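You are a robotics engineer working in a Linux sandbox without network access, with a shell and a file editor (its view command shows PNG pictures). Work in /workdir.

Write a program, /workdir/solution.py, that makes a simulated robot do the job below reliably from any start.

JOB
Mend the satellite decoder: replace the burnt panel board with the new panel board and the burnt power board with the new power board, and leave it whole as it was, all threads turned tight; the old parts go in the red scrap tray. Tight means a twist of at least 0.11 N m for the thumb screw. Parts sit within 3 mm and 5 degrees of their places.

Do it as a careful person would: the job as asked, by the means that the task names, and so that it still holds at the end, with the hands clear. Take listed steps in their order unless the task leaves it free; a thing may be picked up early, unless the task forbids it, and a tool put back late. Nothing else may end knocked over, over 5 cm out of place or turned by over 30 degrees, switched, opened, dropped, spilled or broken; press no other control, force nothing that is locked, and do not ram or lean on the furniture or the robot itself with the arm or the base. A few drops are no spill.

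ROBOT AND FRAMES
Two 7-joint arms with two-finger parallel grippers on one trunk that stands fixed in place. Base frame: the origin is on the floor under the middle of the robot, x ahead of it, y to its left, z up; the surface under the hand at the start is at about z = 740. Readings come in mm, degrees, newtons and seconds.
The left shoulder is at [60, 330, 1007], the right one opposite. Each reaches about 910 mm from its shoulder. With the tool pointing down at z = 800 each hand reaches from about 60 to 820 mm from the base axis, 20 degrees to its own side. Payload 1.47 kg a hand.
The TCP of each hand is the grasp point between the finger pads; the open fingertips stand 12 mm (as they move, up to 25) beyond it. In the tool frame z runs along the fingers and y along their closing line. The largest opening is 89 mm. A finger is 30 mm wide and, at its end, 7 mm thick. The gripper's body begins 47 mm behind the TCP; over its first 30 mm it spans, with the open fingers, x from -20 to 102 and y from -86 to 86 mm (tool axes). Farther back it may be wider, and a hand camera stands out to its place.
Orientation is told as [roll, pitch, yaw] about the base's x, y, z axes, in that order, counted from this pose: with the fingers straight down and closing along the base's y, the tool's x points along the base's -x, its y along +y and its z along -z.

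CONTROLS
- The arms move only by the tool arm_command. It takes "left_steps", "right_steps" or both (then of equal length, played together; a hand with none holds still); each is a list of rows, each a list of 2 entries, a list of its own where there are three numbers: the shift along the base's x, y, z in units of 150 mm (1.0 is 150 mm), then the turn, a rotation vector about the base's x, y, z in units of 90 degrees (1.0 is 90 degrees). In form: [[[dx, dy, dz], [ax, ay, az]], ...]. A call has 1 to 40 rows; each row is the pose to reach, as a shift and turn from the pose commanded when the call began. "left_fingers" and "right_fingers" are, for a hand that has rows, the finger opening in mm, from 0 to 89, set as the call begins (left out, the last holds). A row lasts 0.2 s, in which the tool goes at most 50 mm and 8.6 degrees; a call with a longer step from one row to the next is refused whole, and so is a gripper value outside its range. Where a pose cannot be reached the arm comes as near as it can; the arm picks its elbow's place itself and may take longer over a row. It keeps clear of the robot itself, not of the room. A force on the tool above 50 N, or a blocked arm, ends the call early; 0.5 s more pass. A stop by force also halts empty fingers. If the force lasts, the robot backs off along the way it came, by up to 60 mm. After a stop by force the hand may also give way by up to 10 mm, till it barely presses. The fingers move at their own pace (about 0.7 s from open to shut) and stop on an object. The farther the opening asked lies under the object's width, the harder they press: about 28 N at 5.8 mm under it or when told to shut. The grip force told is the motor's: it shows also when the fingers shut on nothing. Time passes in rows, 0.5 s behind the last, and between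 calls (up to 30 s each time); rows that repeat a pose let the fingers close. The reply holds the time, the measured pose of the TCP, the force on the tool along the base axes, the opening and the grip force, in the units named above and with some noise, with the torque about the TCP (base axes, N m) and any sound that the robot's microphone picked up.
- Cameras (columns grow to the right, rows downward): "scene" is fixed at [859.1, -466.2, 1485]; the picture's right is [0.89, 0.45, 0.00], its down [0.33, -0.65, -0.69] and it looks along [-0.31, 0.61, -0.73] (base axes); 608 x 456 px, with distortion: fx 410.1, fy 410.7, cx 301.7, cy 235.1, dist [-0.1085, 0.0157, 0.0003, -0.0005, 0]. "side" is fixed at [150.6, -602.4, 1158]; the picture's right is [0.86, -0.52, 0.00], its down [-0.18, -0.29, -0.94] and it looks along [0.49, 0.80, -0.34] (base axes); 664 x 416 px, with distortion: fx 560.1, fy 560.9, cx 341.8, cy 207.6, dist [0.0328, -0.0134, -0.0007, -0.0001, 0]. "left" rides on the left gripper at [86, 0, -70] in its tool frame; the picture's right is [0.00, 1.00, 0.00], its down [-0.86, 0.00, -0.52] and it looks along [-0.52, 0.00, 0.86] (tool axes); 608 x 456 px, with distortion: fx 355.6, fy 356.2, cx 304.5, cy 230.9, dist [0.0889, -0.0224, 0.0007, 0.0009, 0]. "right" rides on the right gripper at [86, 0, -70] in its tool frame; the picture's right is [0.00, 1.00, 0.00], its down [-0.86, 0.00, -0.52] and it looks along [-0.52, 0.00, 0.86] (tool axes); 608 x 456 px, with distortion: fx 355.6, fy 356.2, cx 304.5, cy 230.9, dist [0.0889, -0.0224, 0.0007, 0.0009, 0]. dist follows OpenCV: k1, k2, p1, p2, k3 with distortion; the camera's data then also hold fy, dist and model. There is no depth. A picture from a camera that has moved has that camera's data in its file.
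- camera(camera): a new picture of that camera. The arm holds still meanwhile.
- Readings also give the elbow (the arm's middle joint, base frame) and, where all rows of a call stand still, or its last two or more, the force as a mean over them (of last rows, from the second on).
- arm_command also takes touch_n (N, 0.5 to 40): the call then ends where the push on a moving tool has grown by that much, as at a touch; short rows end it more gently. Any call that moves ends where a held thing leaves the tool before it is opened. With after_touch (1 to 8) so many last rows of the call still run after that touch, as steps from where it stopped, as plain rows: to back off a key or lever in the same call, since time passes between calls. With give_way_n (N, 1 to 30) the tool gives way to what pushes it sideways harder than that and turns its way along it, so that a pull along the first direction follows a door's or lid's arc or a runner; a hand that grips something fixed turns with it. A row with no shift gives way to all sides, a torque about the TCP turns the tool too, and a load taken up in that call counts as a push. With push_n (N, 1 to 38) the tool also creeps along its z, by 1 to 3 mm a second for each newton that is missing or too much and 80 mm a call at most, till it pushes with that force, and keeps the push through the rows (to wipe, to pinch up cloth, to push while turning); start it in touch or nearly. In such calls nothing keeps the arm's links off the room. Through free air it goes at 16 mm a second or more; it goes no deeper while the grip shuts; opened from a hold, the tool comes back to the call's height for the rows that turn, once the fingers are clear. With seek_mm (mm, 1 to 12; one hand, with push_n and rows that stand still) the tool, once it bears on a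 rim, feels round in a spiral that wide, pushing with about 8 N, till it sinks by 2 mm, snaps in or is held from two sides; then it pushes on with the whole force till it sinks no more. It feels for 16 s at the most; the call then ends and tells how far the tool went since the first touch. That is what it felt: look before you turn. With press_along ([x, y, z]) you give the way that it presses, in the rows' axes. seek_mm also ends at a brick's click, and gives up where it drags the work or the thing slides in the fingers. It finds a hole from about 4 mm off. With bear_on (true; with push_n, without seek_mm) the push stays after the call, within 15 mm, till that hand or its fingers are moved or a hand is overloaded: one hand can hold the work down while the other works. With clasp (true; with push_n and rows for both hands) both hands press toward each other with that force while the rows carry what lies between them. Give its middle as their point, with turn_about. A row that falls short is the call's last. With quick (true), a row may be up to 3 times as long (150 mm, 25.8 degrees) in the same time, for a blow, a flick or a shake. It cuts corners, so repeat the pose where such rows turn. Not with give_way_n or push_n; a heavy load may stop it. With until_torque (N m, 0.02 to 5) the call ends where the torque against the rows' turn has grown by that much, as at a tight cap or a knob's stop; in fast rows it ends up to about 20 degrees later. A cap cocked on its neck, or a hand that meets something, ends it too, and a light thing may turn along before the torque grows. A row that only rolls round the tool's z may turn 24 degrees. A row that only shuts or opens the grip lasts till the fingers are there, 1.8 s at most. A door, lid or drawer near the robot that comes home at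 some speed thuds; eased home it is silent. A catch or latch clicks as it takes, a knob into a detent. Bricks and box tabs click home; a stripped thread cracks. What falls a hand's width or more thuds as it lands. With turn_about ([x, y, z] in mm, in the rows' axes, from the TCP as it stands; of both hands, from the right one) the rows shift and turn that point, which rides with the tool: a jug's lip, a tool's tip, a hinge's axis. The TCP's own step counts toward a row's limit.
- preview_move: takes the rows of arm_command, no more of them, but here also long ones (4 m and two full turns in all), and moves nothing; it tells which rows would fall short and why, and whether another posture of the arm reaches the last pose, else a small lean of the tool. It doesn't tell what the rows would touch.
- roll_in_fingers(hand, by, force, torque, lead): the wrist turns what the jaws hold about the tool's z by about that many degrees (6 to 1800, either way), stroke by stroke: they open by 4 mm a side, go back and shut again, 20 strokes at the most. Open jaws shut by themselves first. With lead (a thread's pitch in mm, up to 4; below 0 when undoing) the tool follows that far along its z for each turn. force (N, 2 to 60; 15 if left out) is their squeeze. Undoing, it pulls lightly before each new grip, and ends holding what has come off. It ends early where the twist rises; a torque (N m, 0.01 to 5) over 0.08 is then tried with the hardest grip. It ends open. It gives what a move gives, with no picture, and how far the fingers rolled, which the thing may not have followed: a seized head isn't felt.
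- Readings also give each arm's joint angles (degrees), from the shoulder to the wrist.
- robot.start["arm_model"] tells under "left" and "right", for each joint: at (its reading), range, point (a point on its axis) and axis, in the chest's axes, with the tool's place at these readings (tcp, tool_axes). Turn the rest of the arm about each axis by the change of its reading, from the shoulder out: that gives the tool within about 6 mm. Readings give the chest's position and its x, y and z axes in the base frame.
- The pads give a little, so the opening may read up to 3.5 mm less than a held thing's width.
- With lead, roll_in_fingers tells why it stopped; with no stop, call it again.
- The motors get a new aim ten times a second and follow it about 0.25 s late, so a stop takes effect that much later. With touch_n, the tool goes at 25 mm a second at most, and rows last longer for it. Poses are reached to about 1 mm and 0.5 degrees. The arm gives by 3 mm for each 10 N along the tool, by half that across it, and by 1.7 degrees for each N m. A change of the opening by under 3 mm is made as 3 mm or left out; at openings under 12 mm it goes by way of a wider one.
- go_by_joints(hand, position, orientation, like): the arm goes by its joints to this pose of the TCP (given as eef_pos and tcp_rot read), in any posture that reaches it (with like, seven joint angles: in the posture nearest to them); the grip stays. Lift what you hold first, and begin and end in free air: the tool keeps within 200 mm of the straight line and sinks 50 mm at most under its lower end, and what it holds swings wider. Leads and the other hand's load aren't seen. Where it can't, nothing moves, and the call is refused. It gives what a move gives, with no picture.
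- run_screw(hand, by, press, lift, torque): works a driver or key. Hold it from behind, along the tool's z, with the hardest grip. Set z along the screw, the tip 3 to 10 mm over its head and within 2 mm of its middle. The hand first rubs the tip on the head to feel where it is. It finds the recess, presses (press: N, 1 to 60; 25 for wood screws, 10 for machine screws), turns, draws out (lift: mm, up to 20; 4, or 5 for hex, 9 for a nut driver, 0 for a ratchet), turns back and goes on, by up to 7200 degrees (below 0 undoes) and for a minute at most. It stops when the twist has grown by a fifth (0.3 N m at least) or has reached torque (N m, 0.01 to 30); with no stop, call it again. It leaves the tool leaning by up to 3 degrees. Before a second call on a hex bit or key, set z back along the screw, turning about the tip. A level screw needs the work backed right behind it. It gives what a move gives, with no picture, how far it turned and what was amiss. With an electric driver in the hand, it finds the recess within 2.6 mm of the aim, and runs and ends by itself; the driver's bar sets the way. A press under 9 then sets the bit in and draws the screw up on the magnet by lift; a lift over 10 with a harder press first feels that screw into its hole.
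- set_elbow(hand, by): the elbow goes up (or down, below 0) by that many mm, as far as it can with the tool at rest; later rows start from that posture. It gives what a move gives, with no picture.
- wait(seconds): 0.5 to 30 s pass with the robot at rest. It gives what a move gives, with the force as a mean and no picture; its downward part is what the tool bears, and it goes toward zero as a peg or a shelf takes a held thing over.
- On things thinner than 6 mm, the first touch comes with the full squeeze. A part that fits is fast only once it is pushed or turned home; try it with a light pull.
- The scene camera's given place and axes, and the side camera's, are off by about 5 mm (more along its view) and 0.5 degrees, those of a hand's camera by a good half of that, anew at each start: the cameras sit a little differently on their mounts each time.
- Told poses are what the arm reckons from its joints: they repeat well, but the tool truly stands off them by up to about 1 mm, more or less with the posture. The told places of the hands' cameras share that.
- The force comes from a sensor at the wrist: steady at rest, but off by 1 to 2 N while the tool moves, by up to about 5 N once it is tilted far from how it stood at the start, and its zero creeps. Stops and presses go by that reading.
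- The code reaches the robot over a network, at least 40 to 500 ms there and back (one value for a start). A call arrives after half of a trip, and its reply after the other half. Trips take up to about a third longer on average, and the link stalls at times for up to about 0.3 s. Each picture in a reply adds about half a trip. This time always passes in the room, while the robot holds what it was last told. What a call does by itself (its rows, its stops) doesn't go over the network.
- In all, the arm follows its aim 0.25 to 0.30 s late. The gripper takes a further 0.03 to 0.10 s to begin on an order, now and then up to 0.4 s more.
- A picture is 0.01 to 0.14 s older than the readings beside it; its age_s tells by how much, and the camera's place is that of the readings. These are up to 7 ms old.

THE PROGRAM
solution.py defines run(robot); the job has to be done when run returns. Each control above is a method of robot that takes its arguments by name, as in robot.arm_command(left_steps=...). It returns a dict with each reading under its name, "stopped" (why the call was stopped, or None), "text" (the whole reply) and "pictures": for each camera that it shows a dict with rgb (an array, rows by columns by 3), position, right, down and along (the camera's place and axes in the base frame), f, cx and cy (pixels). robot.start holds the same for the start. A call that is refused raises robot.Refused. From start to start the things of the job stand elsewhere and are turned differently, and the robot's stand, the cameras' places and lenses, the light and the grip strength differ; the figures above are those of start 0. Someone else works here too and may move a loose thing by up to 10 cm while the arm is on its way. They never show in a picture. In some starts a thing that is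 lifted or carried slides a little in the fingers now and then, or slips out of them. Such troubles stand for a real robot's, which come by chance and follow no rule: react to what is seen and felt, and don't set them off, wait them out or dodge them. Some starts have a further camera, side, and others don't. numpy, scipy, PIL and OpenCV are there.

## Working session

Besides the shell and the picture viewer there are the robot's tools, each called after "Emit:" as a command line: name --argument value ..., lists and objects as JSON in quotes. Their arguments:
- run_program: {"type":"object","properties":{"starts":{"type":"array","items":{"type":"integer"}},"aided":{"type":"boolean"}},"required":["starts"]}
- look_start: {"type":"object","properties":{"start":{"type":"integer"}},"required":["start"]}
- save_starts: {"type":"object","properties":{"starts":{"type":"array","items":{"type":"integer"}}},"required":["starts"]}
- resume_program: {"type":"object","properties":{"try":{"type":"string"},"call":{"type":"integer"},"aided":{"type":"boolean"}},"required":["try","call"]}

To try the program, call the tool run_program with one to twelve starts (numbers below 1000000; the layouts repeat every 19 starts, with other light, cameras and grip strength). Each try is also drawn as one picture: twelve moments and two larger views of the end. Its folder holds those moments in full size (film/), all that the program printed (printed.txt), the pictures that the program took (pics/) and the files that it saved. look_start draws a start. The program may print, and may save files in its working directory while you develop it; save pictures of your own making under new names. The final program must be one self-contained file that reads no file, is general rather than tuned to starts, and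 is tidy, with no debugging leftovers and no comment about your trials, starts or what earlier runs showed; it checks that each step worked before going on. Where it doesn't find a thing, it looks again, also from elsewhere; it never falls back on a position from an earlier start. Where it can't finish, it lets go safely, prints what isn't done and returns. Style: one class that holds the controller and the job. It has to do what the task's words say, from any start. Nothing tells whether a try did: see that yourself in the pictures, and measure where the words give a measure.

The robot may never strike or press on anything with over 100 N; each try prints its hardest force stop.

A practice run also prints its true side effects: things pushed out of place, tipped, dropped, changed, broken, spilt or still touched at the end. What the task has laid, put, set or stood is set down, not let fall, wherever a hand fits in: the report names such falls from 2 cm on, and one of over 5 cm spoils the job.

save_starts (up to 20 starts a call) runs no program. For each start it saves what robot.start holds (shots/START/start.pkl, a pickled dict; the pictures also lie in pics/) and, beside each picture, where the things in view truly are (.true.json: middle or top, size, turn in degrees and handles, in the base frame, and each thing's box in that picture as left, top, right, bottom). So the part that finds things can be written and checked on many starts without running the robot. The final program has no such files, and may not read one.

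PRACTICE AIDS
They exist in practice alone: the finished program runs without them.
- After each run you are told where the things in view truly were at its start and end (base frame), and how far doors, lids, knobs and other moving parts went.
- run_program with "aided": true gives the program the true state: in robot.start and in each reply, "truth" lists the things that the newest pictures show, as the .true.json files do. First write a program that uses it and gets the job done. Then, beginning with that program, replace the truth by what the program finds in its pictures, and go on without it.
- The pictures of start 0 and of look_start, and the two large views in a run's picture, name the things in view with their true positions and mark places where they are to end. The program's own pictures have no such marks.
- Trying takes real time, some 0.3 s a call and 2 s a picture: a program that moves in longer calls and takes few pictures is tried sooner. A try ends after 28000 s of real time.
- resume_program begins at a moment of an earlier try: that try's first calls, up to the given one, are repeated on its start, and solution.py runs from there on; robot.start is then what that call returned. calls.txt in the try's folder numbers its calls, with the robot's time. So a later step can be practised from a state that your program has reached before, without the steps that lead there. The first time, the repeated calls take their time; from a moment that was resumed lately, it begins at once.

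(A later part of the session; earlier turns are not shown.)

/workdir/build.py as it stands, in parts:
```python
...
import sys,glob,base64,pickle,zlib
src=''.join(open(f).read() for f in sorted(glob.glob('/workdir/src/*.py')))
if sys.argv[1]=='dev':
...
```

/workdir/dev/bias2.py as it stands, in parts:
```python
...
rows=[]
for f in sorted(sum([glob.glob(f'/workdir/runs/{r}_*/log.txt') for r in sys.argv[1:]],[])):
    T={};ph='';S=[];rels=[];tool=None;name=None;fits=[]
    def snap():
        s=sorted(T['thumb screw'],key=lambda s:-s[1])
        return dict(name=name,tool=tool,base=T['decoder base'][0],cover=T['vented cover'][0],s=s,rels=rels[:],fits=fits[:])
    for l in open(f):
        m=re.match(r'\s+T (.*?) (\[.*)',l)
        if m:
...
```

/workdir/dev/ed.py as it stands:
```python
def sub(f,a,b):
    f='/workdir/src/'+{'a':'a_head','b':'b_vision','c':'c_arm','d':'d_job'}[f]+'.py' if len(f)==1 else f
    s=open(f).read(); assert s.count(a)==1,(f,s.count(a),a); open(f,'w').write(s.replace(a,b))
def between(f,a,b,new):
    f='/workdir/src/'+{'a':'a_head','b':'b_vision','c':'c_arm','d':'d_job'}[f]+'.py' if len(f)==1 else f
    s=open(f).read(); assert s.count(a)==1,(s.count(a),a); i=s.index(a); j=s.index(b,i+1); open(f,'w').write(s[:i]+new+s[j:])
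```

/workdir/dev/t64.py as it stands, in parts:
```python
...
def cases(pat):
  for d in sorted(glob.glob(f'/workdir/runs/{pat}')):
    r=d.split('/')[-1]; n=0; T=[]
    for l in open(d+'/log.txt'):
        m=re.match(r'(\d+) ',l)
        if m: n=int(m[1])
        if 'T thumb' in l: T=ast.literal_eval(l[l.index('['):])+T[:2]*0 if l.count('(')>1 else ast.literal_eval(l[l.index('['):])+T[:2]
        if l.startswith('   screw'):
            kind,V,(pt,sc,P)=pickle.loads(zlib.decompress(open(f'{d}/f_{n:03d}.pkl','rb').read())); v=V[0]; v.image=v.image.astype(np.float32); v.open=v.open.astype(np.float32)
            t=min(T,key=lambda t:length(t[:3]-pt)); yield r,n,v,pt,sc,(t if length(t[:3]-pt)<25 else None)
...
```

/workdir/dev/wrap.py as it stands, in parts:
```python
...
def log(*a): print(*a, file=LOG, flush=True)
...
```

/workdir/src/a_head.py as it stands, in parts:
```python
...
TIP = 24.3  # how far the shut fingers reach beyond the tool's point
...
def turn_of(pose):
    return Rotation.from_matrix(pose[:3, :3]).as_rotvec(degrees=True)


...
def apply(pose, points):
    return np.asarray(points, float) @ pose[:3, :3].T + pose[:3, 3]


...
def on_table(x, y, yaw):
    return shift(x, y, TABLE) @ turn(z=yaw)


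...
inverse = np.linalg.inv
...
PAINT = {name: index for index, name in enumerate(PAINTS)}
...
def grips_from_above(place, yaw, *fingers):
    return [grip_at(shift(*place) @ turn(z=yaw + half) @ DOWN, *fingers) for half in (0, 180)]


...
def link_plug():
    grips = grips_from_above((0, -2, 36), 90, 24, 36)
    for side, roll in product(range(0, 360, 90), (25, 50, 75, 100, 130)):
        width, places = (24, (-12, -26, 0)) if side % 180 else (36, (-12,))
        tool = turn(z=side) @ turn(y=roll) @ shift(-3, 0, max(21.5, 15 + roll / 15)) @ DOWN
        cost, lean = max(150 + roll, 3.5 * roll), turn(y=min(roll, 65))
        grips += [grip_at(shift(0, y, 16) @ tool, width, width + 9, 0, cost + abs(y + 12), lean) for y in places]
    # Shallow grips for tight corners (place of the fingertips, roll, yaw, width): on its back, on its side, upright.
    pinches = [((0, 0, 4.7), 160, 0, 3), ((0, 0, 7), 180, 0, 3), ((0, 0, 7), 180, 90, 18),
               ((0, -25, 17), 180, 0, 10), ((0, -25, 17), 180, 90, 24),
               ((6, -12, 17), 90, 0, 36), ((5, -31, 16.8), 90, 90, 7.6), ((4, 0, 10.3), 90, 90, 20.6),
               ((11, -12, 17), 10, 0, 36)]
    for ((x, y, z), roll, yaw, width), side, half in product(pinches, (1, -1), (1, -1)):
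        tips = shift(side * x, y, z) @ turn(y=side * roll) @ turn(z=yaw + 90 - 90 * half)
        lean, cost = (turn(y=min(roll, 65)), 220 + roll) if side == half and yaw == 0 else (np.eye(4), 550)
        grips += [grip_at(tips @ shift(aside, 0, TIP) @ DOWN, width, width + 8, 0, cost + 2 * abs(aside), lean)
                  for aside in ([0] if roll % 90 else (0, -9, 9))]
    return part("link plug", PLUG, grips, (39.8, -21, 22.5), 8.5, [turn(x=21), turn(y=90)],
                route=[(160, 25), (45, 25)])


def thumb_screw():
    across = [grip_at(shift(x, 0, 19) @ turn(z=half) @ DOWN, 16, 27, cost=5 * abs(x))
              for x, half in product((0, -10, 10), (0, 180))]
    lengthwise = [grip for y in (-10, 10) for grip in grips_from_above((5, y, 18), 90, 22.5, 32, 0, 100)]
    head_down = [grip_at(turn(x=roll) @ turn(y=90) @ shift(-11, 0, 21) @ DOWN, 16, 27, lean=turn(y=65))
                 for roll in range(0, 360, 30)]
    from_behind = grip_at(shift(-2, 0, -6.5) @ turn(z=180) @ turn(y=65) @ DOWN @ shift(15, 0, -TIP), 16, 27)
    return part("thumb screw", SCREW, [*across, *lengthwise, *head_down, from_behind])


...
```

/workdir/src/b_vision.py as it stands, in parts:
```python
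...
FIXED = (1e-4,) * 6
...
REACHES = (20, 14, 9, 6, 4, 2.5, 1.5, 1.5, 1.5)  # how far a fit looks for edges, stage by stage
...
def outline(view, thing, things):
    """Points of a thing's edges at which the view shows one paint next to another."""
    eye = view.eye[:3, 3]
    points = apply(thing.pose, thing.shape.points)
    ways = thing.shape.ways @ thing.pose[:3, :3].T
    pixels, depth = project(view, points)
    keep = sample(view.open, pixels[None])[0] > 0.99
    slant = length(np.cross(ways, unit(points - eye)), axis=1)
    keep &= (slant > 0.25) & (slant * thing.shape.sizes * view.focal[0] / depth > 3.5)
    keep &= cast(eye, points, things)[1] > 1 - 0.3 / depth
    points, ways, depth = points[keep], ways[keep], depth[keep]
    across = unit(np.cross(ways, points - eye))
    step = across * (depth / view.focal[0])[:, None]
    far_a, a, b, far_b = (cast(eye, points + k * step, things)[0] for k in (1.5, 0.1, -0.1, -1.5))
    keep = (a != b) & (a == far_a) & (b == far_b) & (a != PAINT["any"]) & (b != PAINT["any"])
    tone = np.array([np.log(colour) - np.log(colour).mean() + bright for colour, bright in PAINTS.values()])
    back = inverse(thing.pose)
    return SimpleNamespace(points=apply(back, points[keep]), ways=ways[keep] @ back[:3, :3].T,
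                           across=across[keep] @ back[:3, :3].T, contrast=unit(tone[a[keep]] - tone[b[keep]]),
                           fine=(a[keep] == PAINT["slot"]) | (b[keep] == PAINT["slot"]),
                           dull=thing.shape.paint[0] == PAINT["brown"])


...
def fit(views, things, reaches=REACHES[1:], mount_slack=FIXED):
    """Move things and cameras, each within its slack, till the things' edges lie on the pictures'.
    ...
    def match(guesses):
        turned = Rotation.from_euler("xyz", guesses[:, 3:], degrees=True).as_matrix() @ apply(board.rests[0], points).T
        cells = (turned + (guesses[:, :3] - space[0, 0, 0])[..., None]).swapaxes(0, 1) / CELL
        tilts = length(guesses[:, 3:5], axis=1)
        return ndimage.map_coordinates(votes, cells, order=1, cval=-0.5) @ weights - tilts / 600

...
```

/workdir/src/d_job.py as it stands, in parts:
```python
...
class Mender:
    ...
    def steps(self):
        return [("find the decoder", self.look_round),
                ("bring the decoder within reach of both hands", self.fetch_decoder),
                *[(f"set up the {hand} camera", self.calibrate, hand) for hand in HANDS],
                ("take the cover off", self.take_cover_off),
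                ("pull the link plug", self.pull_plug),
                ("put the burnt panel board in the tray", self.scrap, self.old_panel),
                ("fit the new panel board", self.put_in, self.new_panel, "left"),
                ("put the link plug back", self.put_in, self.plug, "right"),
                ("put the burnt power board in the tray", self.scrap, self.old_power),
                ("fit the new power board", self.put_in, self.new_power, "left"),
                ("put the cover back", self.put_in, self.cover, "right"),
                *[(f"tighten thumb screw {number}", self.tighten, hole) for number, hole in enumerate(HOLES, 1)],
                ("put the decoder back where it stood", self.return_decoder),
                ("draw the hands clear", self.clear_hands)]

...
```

```bash
cd /workdir && cp -r src /tmp/src_old && cat > /tmp/e.py <<'E'
from ed import *
sub('b','''    keep = (a != b) & (a == far_a) & (b == far_b) & (a != PAINT["any"]) & (b != PAINT["any"])
''','''    known = (a != PAINT["any"]) & (b != PAINT["any"]) | (a == PAINT["blue"]) | (b == PAINT["blue"])
    keep = (a != b) & (a == far_a) & (b == far_b) & known  # blue stands out against anything
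''')
sub('a','''    head_down = [''','''    beside_the_vent = grips_from_above((0, 0, 4 + TIP), 90, 13, 22, 0, 200)
    head_down = [''')
sub('a','[*across, *lengthwise, *head_down,','[*across, *lengthwise, *beside_the_vent, *head_down,')
E
PYTHONPATH=$PYTHONPATH:/workdir/dev python /tmp/e.py; cat > /tmp/s.py <<'E'
import os; os.environ['OMP_NUM_THREADS']=os.environ['OPENBLAS_NUM_THREADS']='1'
import sys,glob,pickle,zlib,json,re; os.chdir('/tmp')
exec(''.join(open(f).read() for f in sorted(glob.glob('/workdir/src/*.py'))))
np.set_printoptions(precision=1,suppress=True,linewidth=200)
D=[]
for f in sorted(sum([glob.glob(f'/workdir/runs/{r}_*/log.txt') for r in ('081','084','085')],[])):
    ph='';k=0;o=[];T={}
    for l in open(f):
        if re.match(r'\d+ ',l): n=int(l.split()[0])
        m=re.match(r'\s+T (.*?) (\[.*)',l)
        if m: T[m[1]]=eval(m[2])[0]
        if l.startswith('====='): ph=l
        if 'link plug back' in ph and l.strip().startswith('rel') and len(o)<4:
            kind,V,things=pickle.loads(zlib.decompress(open(f.replace('log.txt',f'f_{n:03d}.pkl'),'rb').read()))
            old=inverse(things[1].pose)@things[0].pose; s=things[0].score
            for v in V: v.image=v.image.astype(np.float32); v.open=v.open.astype(np.float32); v.eye=v.before
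            for t in things:
                t.pose=t.before
                if np.array_equal(t.slack,FIXED): t.slack=FIXED
            fit(V,things,REACHES[2:]); new=inverse(things[1].pose)@things[0].pose
            b=T['decoder base']; tr=apply(inverse(on_table(b[0],b[1],b[3])),T['link plug'][:3])
            o.append(f'{s:.2f}>{things[0].score:.2f}')
            if s<.9: D.append([*(apply(old,(0,-12,10.3))-tr),*(apply(new,(0,-12,10.3))-tr),*(new-old)[:3,3],*turn_of(old),*turn_of(new)])
    print(f[14:26],*o)
D=np.array(D); np.set_printoptions(precision=2); print(D.mean(0),D.std(0),np.abs(D).max(0),sep='\n')
E
(python /tmp/s.py > /tmp/plug.txt 2>&1 &) ; ls runs/085_start231/state_*; python build.py dev troubles=5 resume=085_start231:$(ls runs/085_start231/state_* | sed 's/.*state_//;s/.pkl//' | sort -n | awk '$1<300' | tail -1)
```

```text
runs/085_start231/state_0.pkl
runs/085_start231/state_103.pkl
runs/085_start231/state_125.pkl
runs/085_start231/state_143.pkl
runs/085_start231/state_178.pkl
runs/085_start231/state_208.pkl
runs/085_start231/state_226.pkl
runs/085_start231/state_253.pkl
runs/085_start231/state_283.pkl
runs/085_start231/state_306.pkl
runs/085_start231/state_330.pkl
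runs/085_start231/state_354.pkl
runs/085_start231/state_37.pkl
runs/085_start231/state_378.pkl
runs/085_start231/state_402.pkl
runs/085_start231/state_426.pkl
runs/085_start231/state_450.pkl
runs/085_start231/state_474.pkl
runs/085_start231/state_498.pkl
runs/085_start231/state_51.pkl
runs/085_start231/state_522.pkl
runs/085_start231/state_546.pkl
runs/085_start231/state_9.pkl
```

Emit:
resume_program --try "085_start231" --call 283 --aided true

```text
start 231: the program ran to its end; ended at 817 s after 140 calls; force stops 0; side effects: sat cover is still touched; picture: runs/086_start231/film.png
truly, at the start (base frame, mm): decoder base middle [556.0, -96.0, 763.0], turned -20.0 degrees; new power board middle [669.0, 104.0, 752.0], turned -152.0 degrees; new panel board middle [554.0, 94.0, 744.0], turned -135.0 degrees; vented cover middle [557.0, -96.0, 774.0], turned -20.0 degrees; thumb screw middle [484.0, -9.0, 789.0], turned -20.0 degrees; thumb screw middle [668.0, -75.0, 789.0], turned -20.0 degrees; red scrap tray top [700.0, -360.0, 744.0], turned -90.0 degrees; scrap tray middle [700.0, -360.0, 754.0], turned -90.0 degrees; decoder leaflet middle [842.0, 68.0, 873.0], turned -89.0 degrees
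truly, at the end (base frame, mm): decoder base middle [392.0, -86.0, 763.0], turned -91.0 degrees; new power board middle [410.0, -32.0, 766.0], turned -90.0 degrees; new panel board middle [341.0, -86.0, 765.0], turned -91.0 degrees; vented cover middle [393.0, -87.0, 773.0], turned -91.0 degrees; thumb screw middle [401.0, -27.0, 793.0], turned -127.0 degrees; thumb screw middle [448.0, -185.0, 794.0], turned -50.0 degrees; burnt panel board middle [653.0, -340.0, 748.0], turned -91.0 degrees; burnt power board middle [699.0, -340.0, 756.0], turned -90.0 degrees; red scrap tray top [700.0, -360.0, 744.0], turned -90.0 degrees; decoder leaflet middle [842.0, 68.0, 873.0], turned -89.0 degrees
stopped
clock 816.7 calls 423
```

```bash
cd /workdir; cat /tmp/plug.txt; python dev/rep.py 086; W=140 dev/lg 086_start231 283 330 'look>|rise|pic|T new|T dec|T vent|T link|T burnt' | head -40
```

```text
081_start168 0.69>0.96 0.75>1.00 1.00>1.00
081_start169 0.75>1.00 0.75>1.00 0.75>1.00 1.00>0.98
081_start170 0.75>1.00 0.81>1.00 1.00>1.00
081_start171 0.69>1.00 0.69>1.00 1.00>1.00
081_start172 0.75>1.00 0.75>1.00 1.00>1.00
081_start173 0.75>1.00 0.81>1.00 1.00>1.00
081_start174 0.69>1.00 0.75>1.00 1.00>1.00
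081_start175 0.75>1.00 0.81>1.00 1.00>1.00
081_start176 0.75>1.00 0.75>1.00 1.00>1.00
081_start177 0.69>1.00 0.81>1.00 1.00>0.98
081_start178 0.75>1.00 0.75>1.00 1.00>0.99
081_start179 0.75>1.00 0.81>1.00 1.00>0.96
084_start136
084_start182 0.69>1.00 0.81>1.00 1.00>1.00
084_start189 0.75>1.00 0.81>1.00 0.99>1.00
084_start192 0.69>1.00 0.75>1.00 0.98>0.97
084_start193 0.75>1.00 0.81>1.00 1.00>1.00
084_start194 0.69>1.00 0.75>1.00 0.81>1.00 1.00>0.99
084_start195 0.75>1.00 0.81>1.00 1.00>1.00
084_start196 0.75>1.00 0.75>1.00 0.99>0.99
084_start197 0.69>1.00 0.75>1.00 1.00>1.00
084_start198 0.69>1.00 0.75>1.00 1.00>1.00
084_start199 0.69>1.00 0.81>1.00 0.97>0.98
084_start200 1.00>1.00 1.00>1.00 1.00>1.00
085_start136 0.19>1.00 0.75>1.00 0.81>0.94 1.00>1.00
085_start201 0.75>1.00 0.75>1.00 0.75>1.00 1.00>1.00
085_start202 0.75>1.00 0.75>1.00 1.00>1.00
085_start203 0.69>1.00 0.75>0.94 0.75>1.00 0.99>0.96
085_start204 0.69>0.95 0.75>1.00 1.00>1.00
085_start207 0.81>1.00 0.69>1.00 1.00>1.00
085_start208 0.69>1.00 0.56>1.00 0.56>1.00 0.62>1.00
085_start209 0.69>1.00 0.69>1.00 1.00>1.00
085_start212 0.19>1.00 0.69>1.00 0.75>1.00 1.00>1.00
085_start226 0.62>1.00 0.69>1.00 0.75>1.00 1.00>1.00
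085_start227 0.56>1.00 0.75>1.00 0.62>1.00 0.56>1.00
085_start231 0.69>1.00 0.75>1.00 1.00>1.00
[-0.26  1.21 -0.52 -0.26  1.82 -0.07 -0.    0.61  0.45 -0.19 -0.04 -0.02 -0.19 -0.05 -0.03]
[0.51 0.73 0.64 0.51 0.63 0.53 0.01 0.5  0.37 0.54 0.2  0.19 0.62 0.2  0.19]
[1.32 2.92 1.92 1.32 2.97 1.85 0.02 1.7  1.34 1.34 0.61 0.71 1.74 0.66 0.73]
086_start231 stopped
clock 816.7 ca | 303 BLOCK thumb screw; 327 BLOCK thumb screw; 351 BLOCK thumb screw; 375 BLOCK thumb screw; 399 BLOCK thumb screw; 423 BLOCK thumb screw;
 T thumb screw [(402, -26, 793, -128, 91), (448, -185, 794, -50, 0)]
 recognise decoder 1 1s 0.96 0.21 [390.1 -87.6 740.2] yaw -91.0 tilt [ 0.2 -0. ]
287 t587 travel>swing l 472.3 392.1 1107.2 | 0 18 45 F -0.2 -0.5 -0.1 Tz -0.01 w 88.8 0 q -12 -149 
 screw [450.7 9.4 801.4] None
290 t597 travel>swing r 471.9 -392.8 1106.9 | 0 18 -45 F -0.5 0.1 -0.4 Tz 0.01 w 88.3 0 q -5 -149 
 T scrap tray [(700, -360, 754, -90, 0)]
293 t600 travel>swing l 473.0 390.6 1107.1 | 0 18 45 F 0.0 -0.4 -0.2 Tz -0.01 w 88.8 0 q -4 -148 
297 t604 travel>swing r 472.0 -392.4 1107.5 | 0 18 -45 F -0.4 0.1 0.1 Tz 0.02 w 88.3 0 q -2 -148 
 glints [396. -24. 795.2] [ 447. -186. 795.4] [747. 273. 748.] [819. 60. 748.] [207. 432. 748.] [ 750. -141. 748.]
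 screw [396. -24. 795.2] (array([396. , -23. , 795.2]), -35, 0)
 T thumb screw [(400, -28, 793, -127, 91), (448, -185, 794, -50, 0)]
!!!!! 303 RuntimeError('something is in the way of the fingers at the thumb screw')
===== draw the hands clear 303
304 t619 clear_hands>set_fingers l 472.1 391.7 1107.0 | 0 18 45 F 0.1 -0.1 -0.2 Tz 0.0 w 88.8 0 q -4 -148 
305 t620 clear_hands>set_fingers r 396.7 -22.8 823.8 | 0 0 145 F -0.3 0.0 0.4 Tz 0.01 w 41.2 0 q 25 83 
306 t621 clear_hands>move r 396.3 -23.1 883.6 | 0 0 145 F -0.3 -0.2 0.1 Tz 0.0 w 41.2 0 q 26 79 
308 t628 travel>swing r 472.1 -391.3 1107.1 | 0 18 -45 F -0.5 -0.1 -0.1 Tz 0.0 w 41.2 0 q 2 -148 
===== tighten thumb screw 1 308
 recognise decoder 1 1s 1.00 0.19 [390.1 -86.9 740.2] yaw -91.1 tilt [ 0.2 -0. ]
 screw [450.8 10. 801.4] None
314 t637 travel>swing r 472.0 -392.4 1106.8 | 0 18 -45 F -0.5 0.0 0.1 Tz -0.01 w 88.8 0 q -15 -148 
317 t641 travel>swing l 472.8 392.0 1107.0 | 0 18 45 F 0.3 -0.4 -0.1 Tz -0.02 w 88.8 0 q -4 -149 
321 t644 travel>swing r 471.9 -392.9 1106.9 | 0 18 -45 F -0.6 -0.7 0.5 Tz -0.03 w 88.8 0 q -12 -149 
 glints [396. -27. 795.2] [ 450. -189. 795.4] [747. 273. 748.] [819. 60. 748.] [ 750. -141. 748.] [210. 432. 748.]
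 screw [396. -27. 795.2] (array([394. , -26. , 795.2]), -30, 0)
 T thumb screw [(401, -27, 793, -127, 91), (448, -185, 794, -50, 0)]
!!!!! 327 RuntimeError('something is in the way of the fingers at the thumb screw')
===== draw the hands clear 327
328 t660 clear_hands>set_fingers l 472.1 392.5 1107.0 | 0 18 45 F 0.0 -0.2 0.0 Tz 0.0 w 88.8 0 q -4 -149 
 T thumb screw [(400, -28, 793, -127, 91), (448, -185, 794, -50, 0)]
329 t661 clear_hands>set_fingers r 393.5 -26.2 823.9 | 0 0 150 F -0.5 0.2 -0.2 Tz 0.0 w 40.5 0 q 4 73 
330 t662 clear_hands>move r 394.0 -26.6 884.1 | 0 0 150 F -0.6 0.3 0.3 Tz 0.0 w 40.5 0 q 5 72 
```

```bash
cd /workdir && ls && diff -r src_081 src | head -300
```

```text
build.py
dev
list_truth.py
pics
runs
shots
solution.py
src
src_023
src_028
src_031
src_037
src_041
src_050
src_060
src_064
src_072
src_073
src_081
start0
v
diff -r src_081/a_head.py src/a_head.py
14c14
< TABLE_EDGE = 230  # the table is sure to reach this near to the robot
---
> TABLE_EDGE = 230  # about this near to the robot the table ends
154a155
> ROOF = shape(("grey", -118, 118, -79, 78, 45, 47), *COVER.boxes[1:4])  # as far as a stray screw can overhang the cover
237c238
<     return part(name, body, grips_from_above((0, 0, 73), 0, 40, 64), (0.3, 0.6, 0), 4,
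---
>     return part(name, body, grips_from_above((0, 0, 73), 0, 40, 64), (0.2, -0.4, 0), 4,
265a267
>     beside_the_vent = grips_from_above((0, 0, 4 + TIP), 90, 13, 22, 0, 200)
269c271
<     return part("thumb screw", SCREW, [*across, *lengthwise, *head_down, from_behind])
---
>     return part("thumb screw", SCREW, [*across, *lengthwise, *beside_the_vent, *head_down, from_behind])
diff -r src_081/b_vision.py src/b_vision.py
125c125,126
<     keep = (a != b) & (a == far_a) & (b == far_b) & (a != PAINT["any"]) & (b != PAINT["any"])
---
>     known = (a != PAINT["any"]) & (b != PAINT["any"]) | (a == PAINT["blue"]) | (b == PAINT["blue"])
>     keep = (a != b) & (a == far_a) & (b == far_b) & known  # blue stands out against anything
262a264,275
> 
> 
> def near_edge(views):
>     """How near to the robot the table reaches: to where the views show the darker floor beyond it."""
>     steps, seen = 0, 20
>     for view in views:
>         pixels = project(view, np.insert(CELLS[:75], 2, TABLE, 2))[0]
>         light, shown = sample(view.image, pixels)[..., 1], sample(view.open, pixels) > 0.99
>         steps += (shown[6:] & shown[:-6] & (light[6:] > 1.2 * light[:-6])).sum(1)
>         seen += (shown[6:] & shown[:-6]).sum(1)
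>     shares = ndimage.uniform_filter1d(steps / seen, 5)
>     return CELLS[shares.argmax() + 3, 0, 0] if shares.max() > 0.3 else TABLE_EDGE
diff -r src_081/d_job.py src/d_job.py
43c43
<         self.home = self.clutter = None
---
>         self.home = self.clutter = self.edge = None
453c453,455
<             self.carry(hand, self.case.pose @ shift(*place))
---
>             pose = self.case.pose @ shift(*place)
>             if pose[0, 3] > self.edge + 65:  # any nearer to the table's edge, a part that slips may fall to the floor
>                 self.carry(hand, pose)
488c490
<         taken = ndimage.binary_opening(self.clutter & ~vacated)
---
>         taken = ndimage.binary_opening(self.clutter & ~vacated) | (CELLS[..., 0] < self.edge)
630c632
<         return [model(shape(*COVER.boxes[:4]), self.case.pose), model(TRAY, self.tray.pose)]
---
>         return [model(ROOF, self.case.pose), model(TRAY, self.tray.pose)]
705a708
>         self.edge = near_edge(views)
724c727,728
<         self.move_decoder(BENCH, 45, 150, shape(*DECODER.boxes, *repainted(COVER, "any", (0, BEHIND, 0))))
---
>         bench = shift(max(self.edge + 195 - BENCH[0, 3], 0)) @ BENCH
>         self.move_decoder(bench, 45, 150, shape(*DECODER.boxes, *repainted(COVER, "any", (0, BEHIND, 0))))
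Only in src_081: solution_083.txt
```

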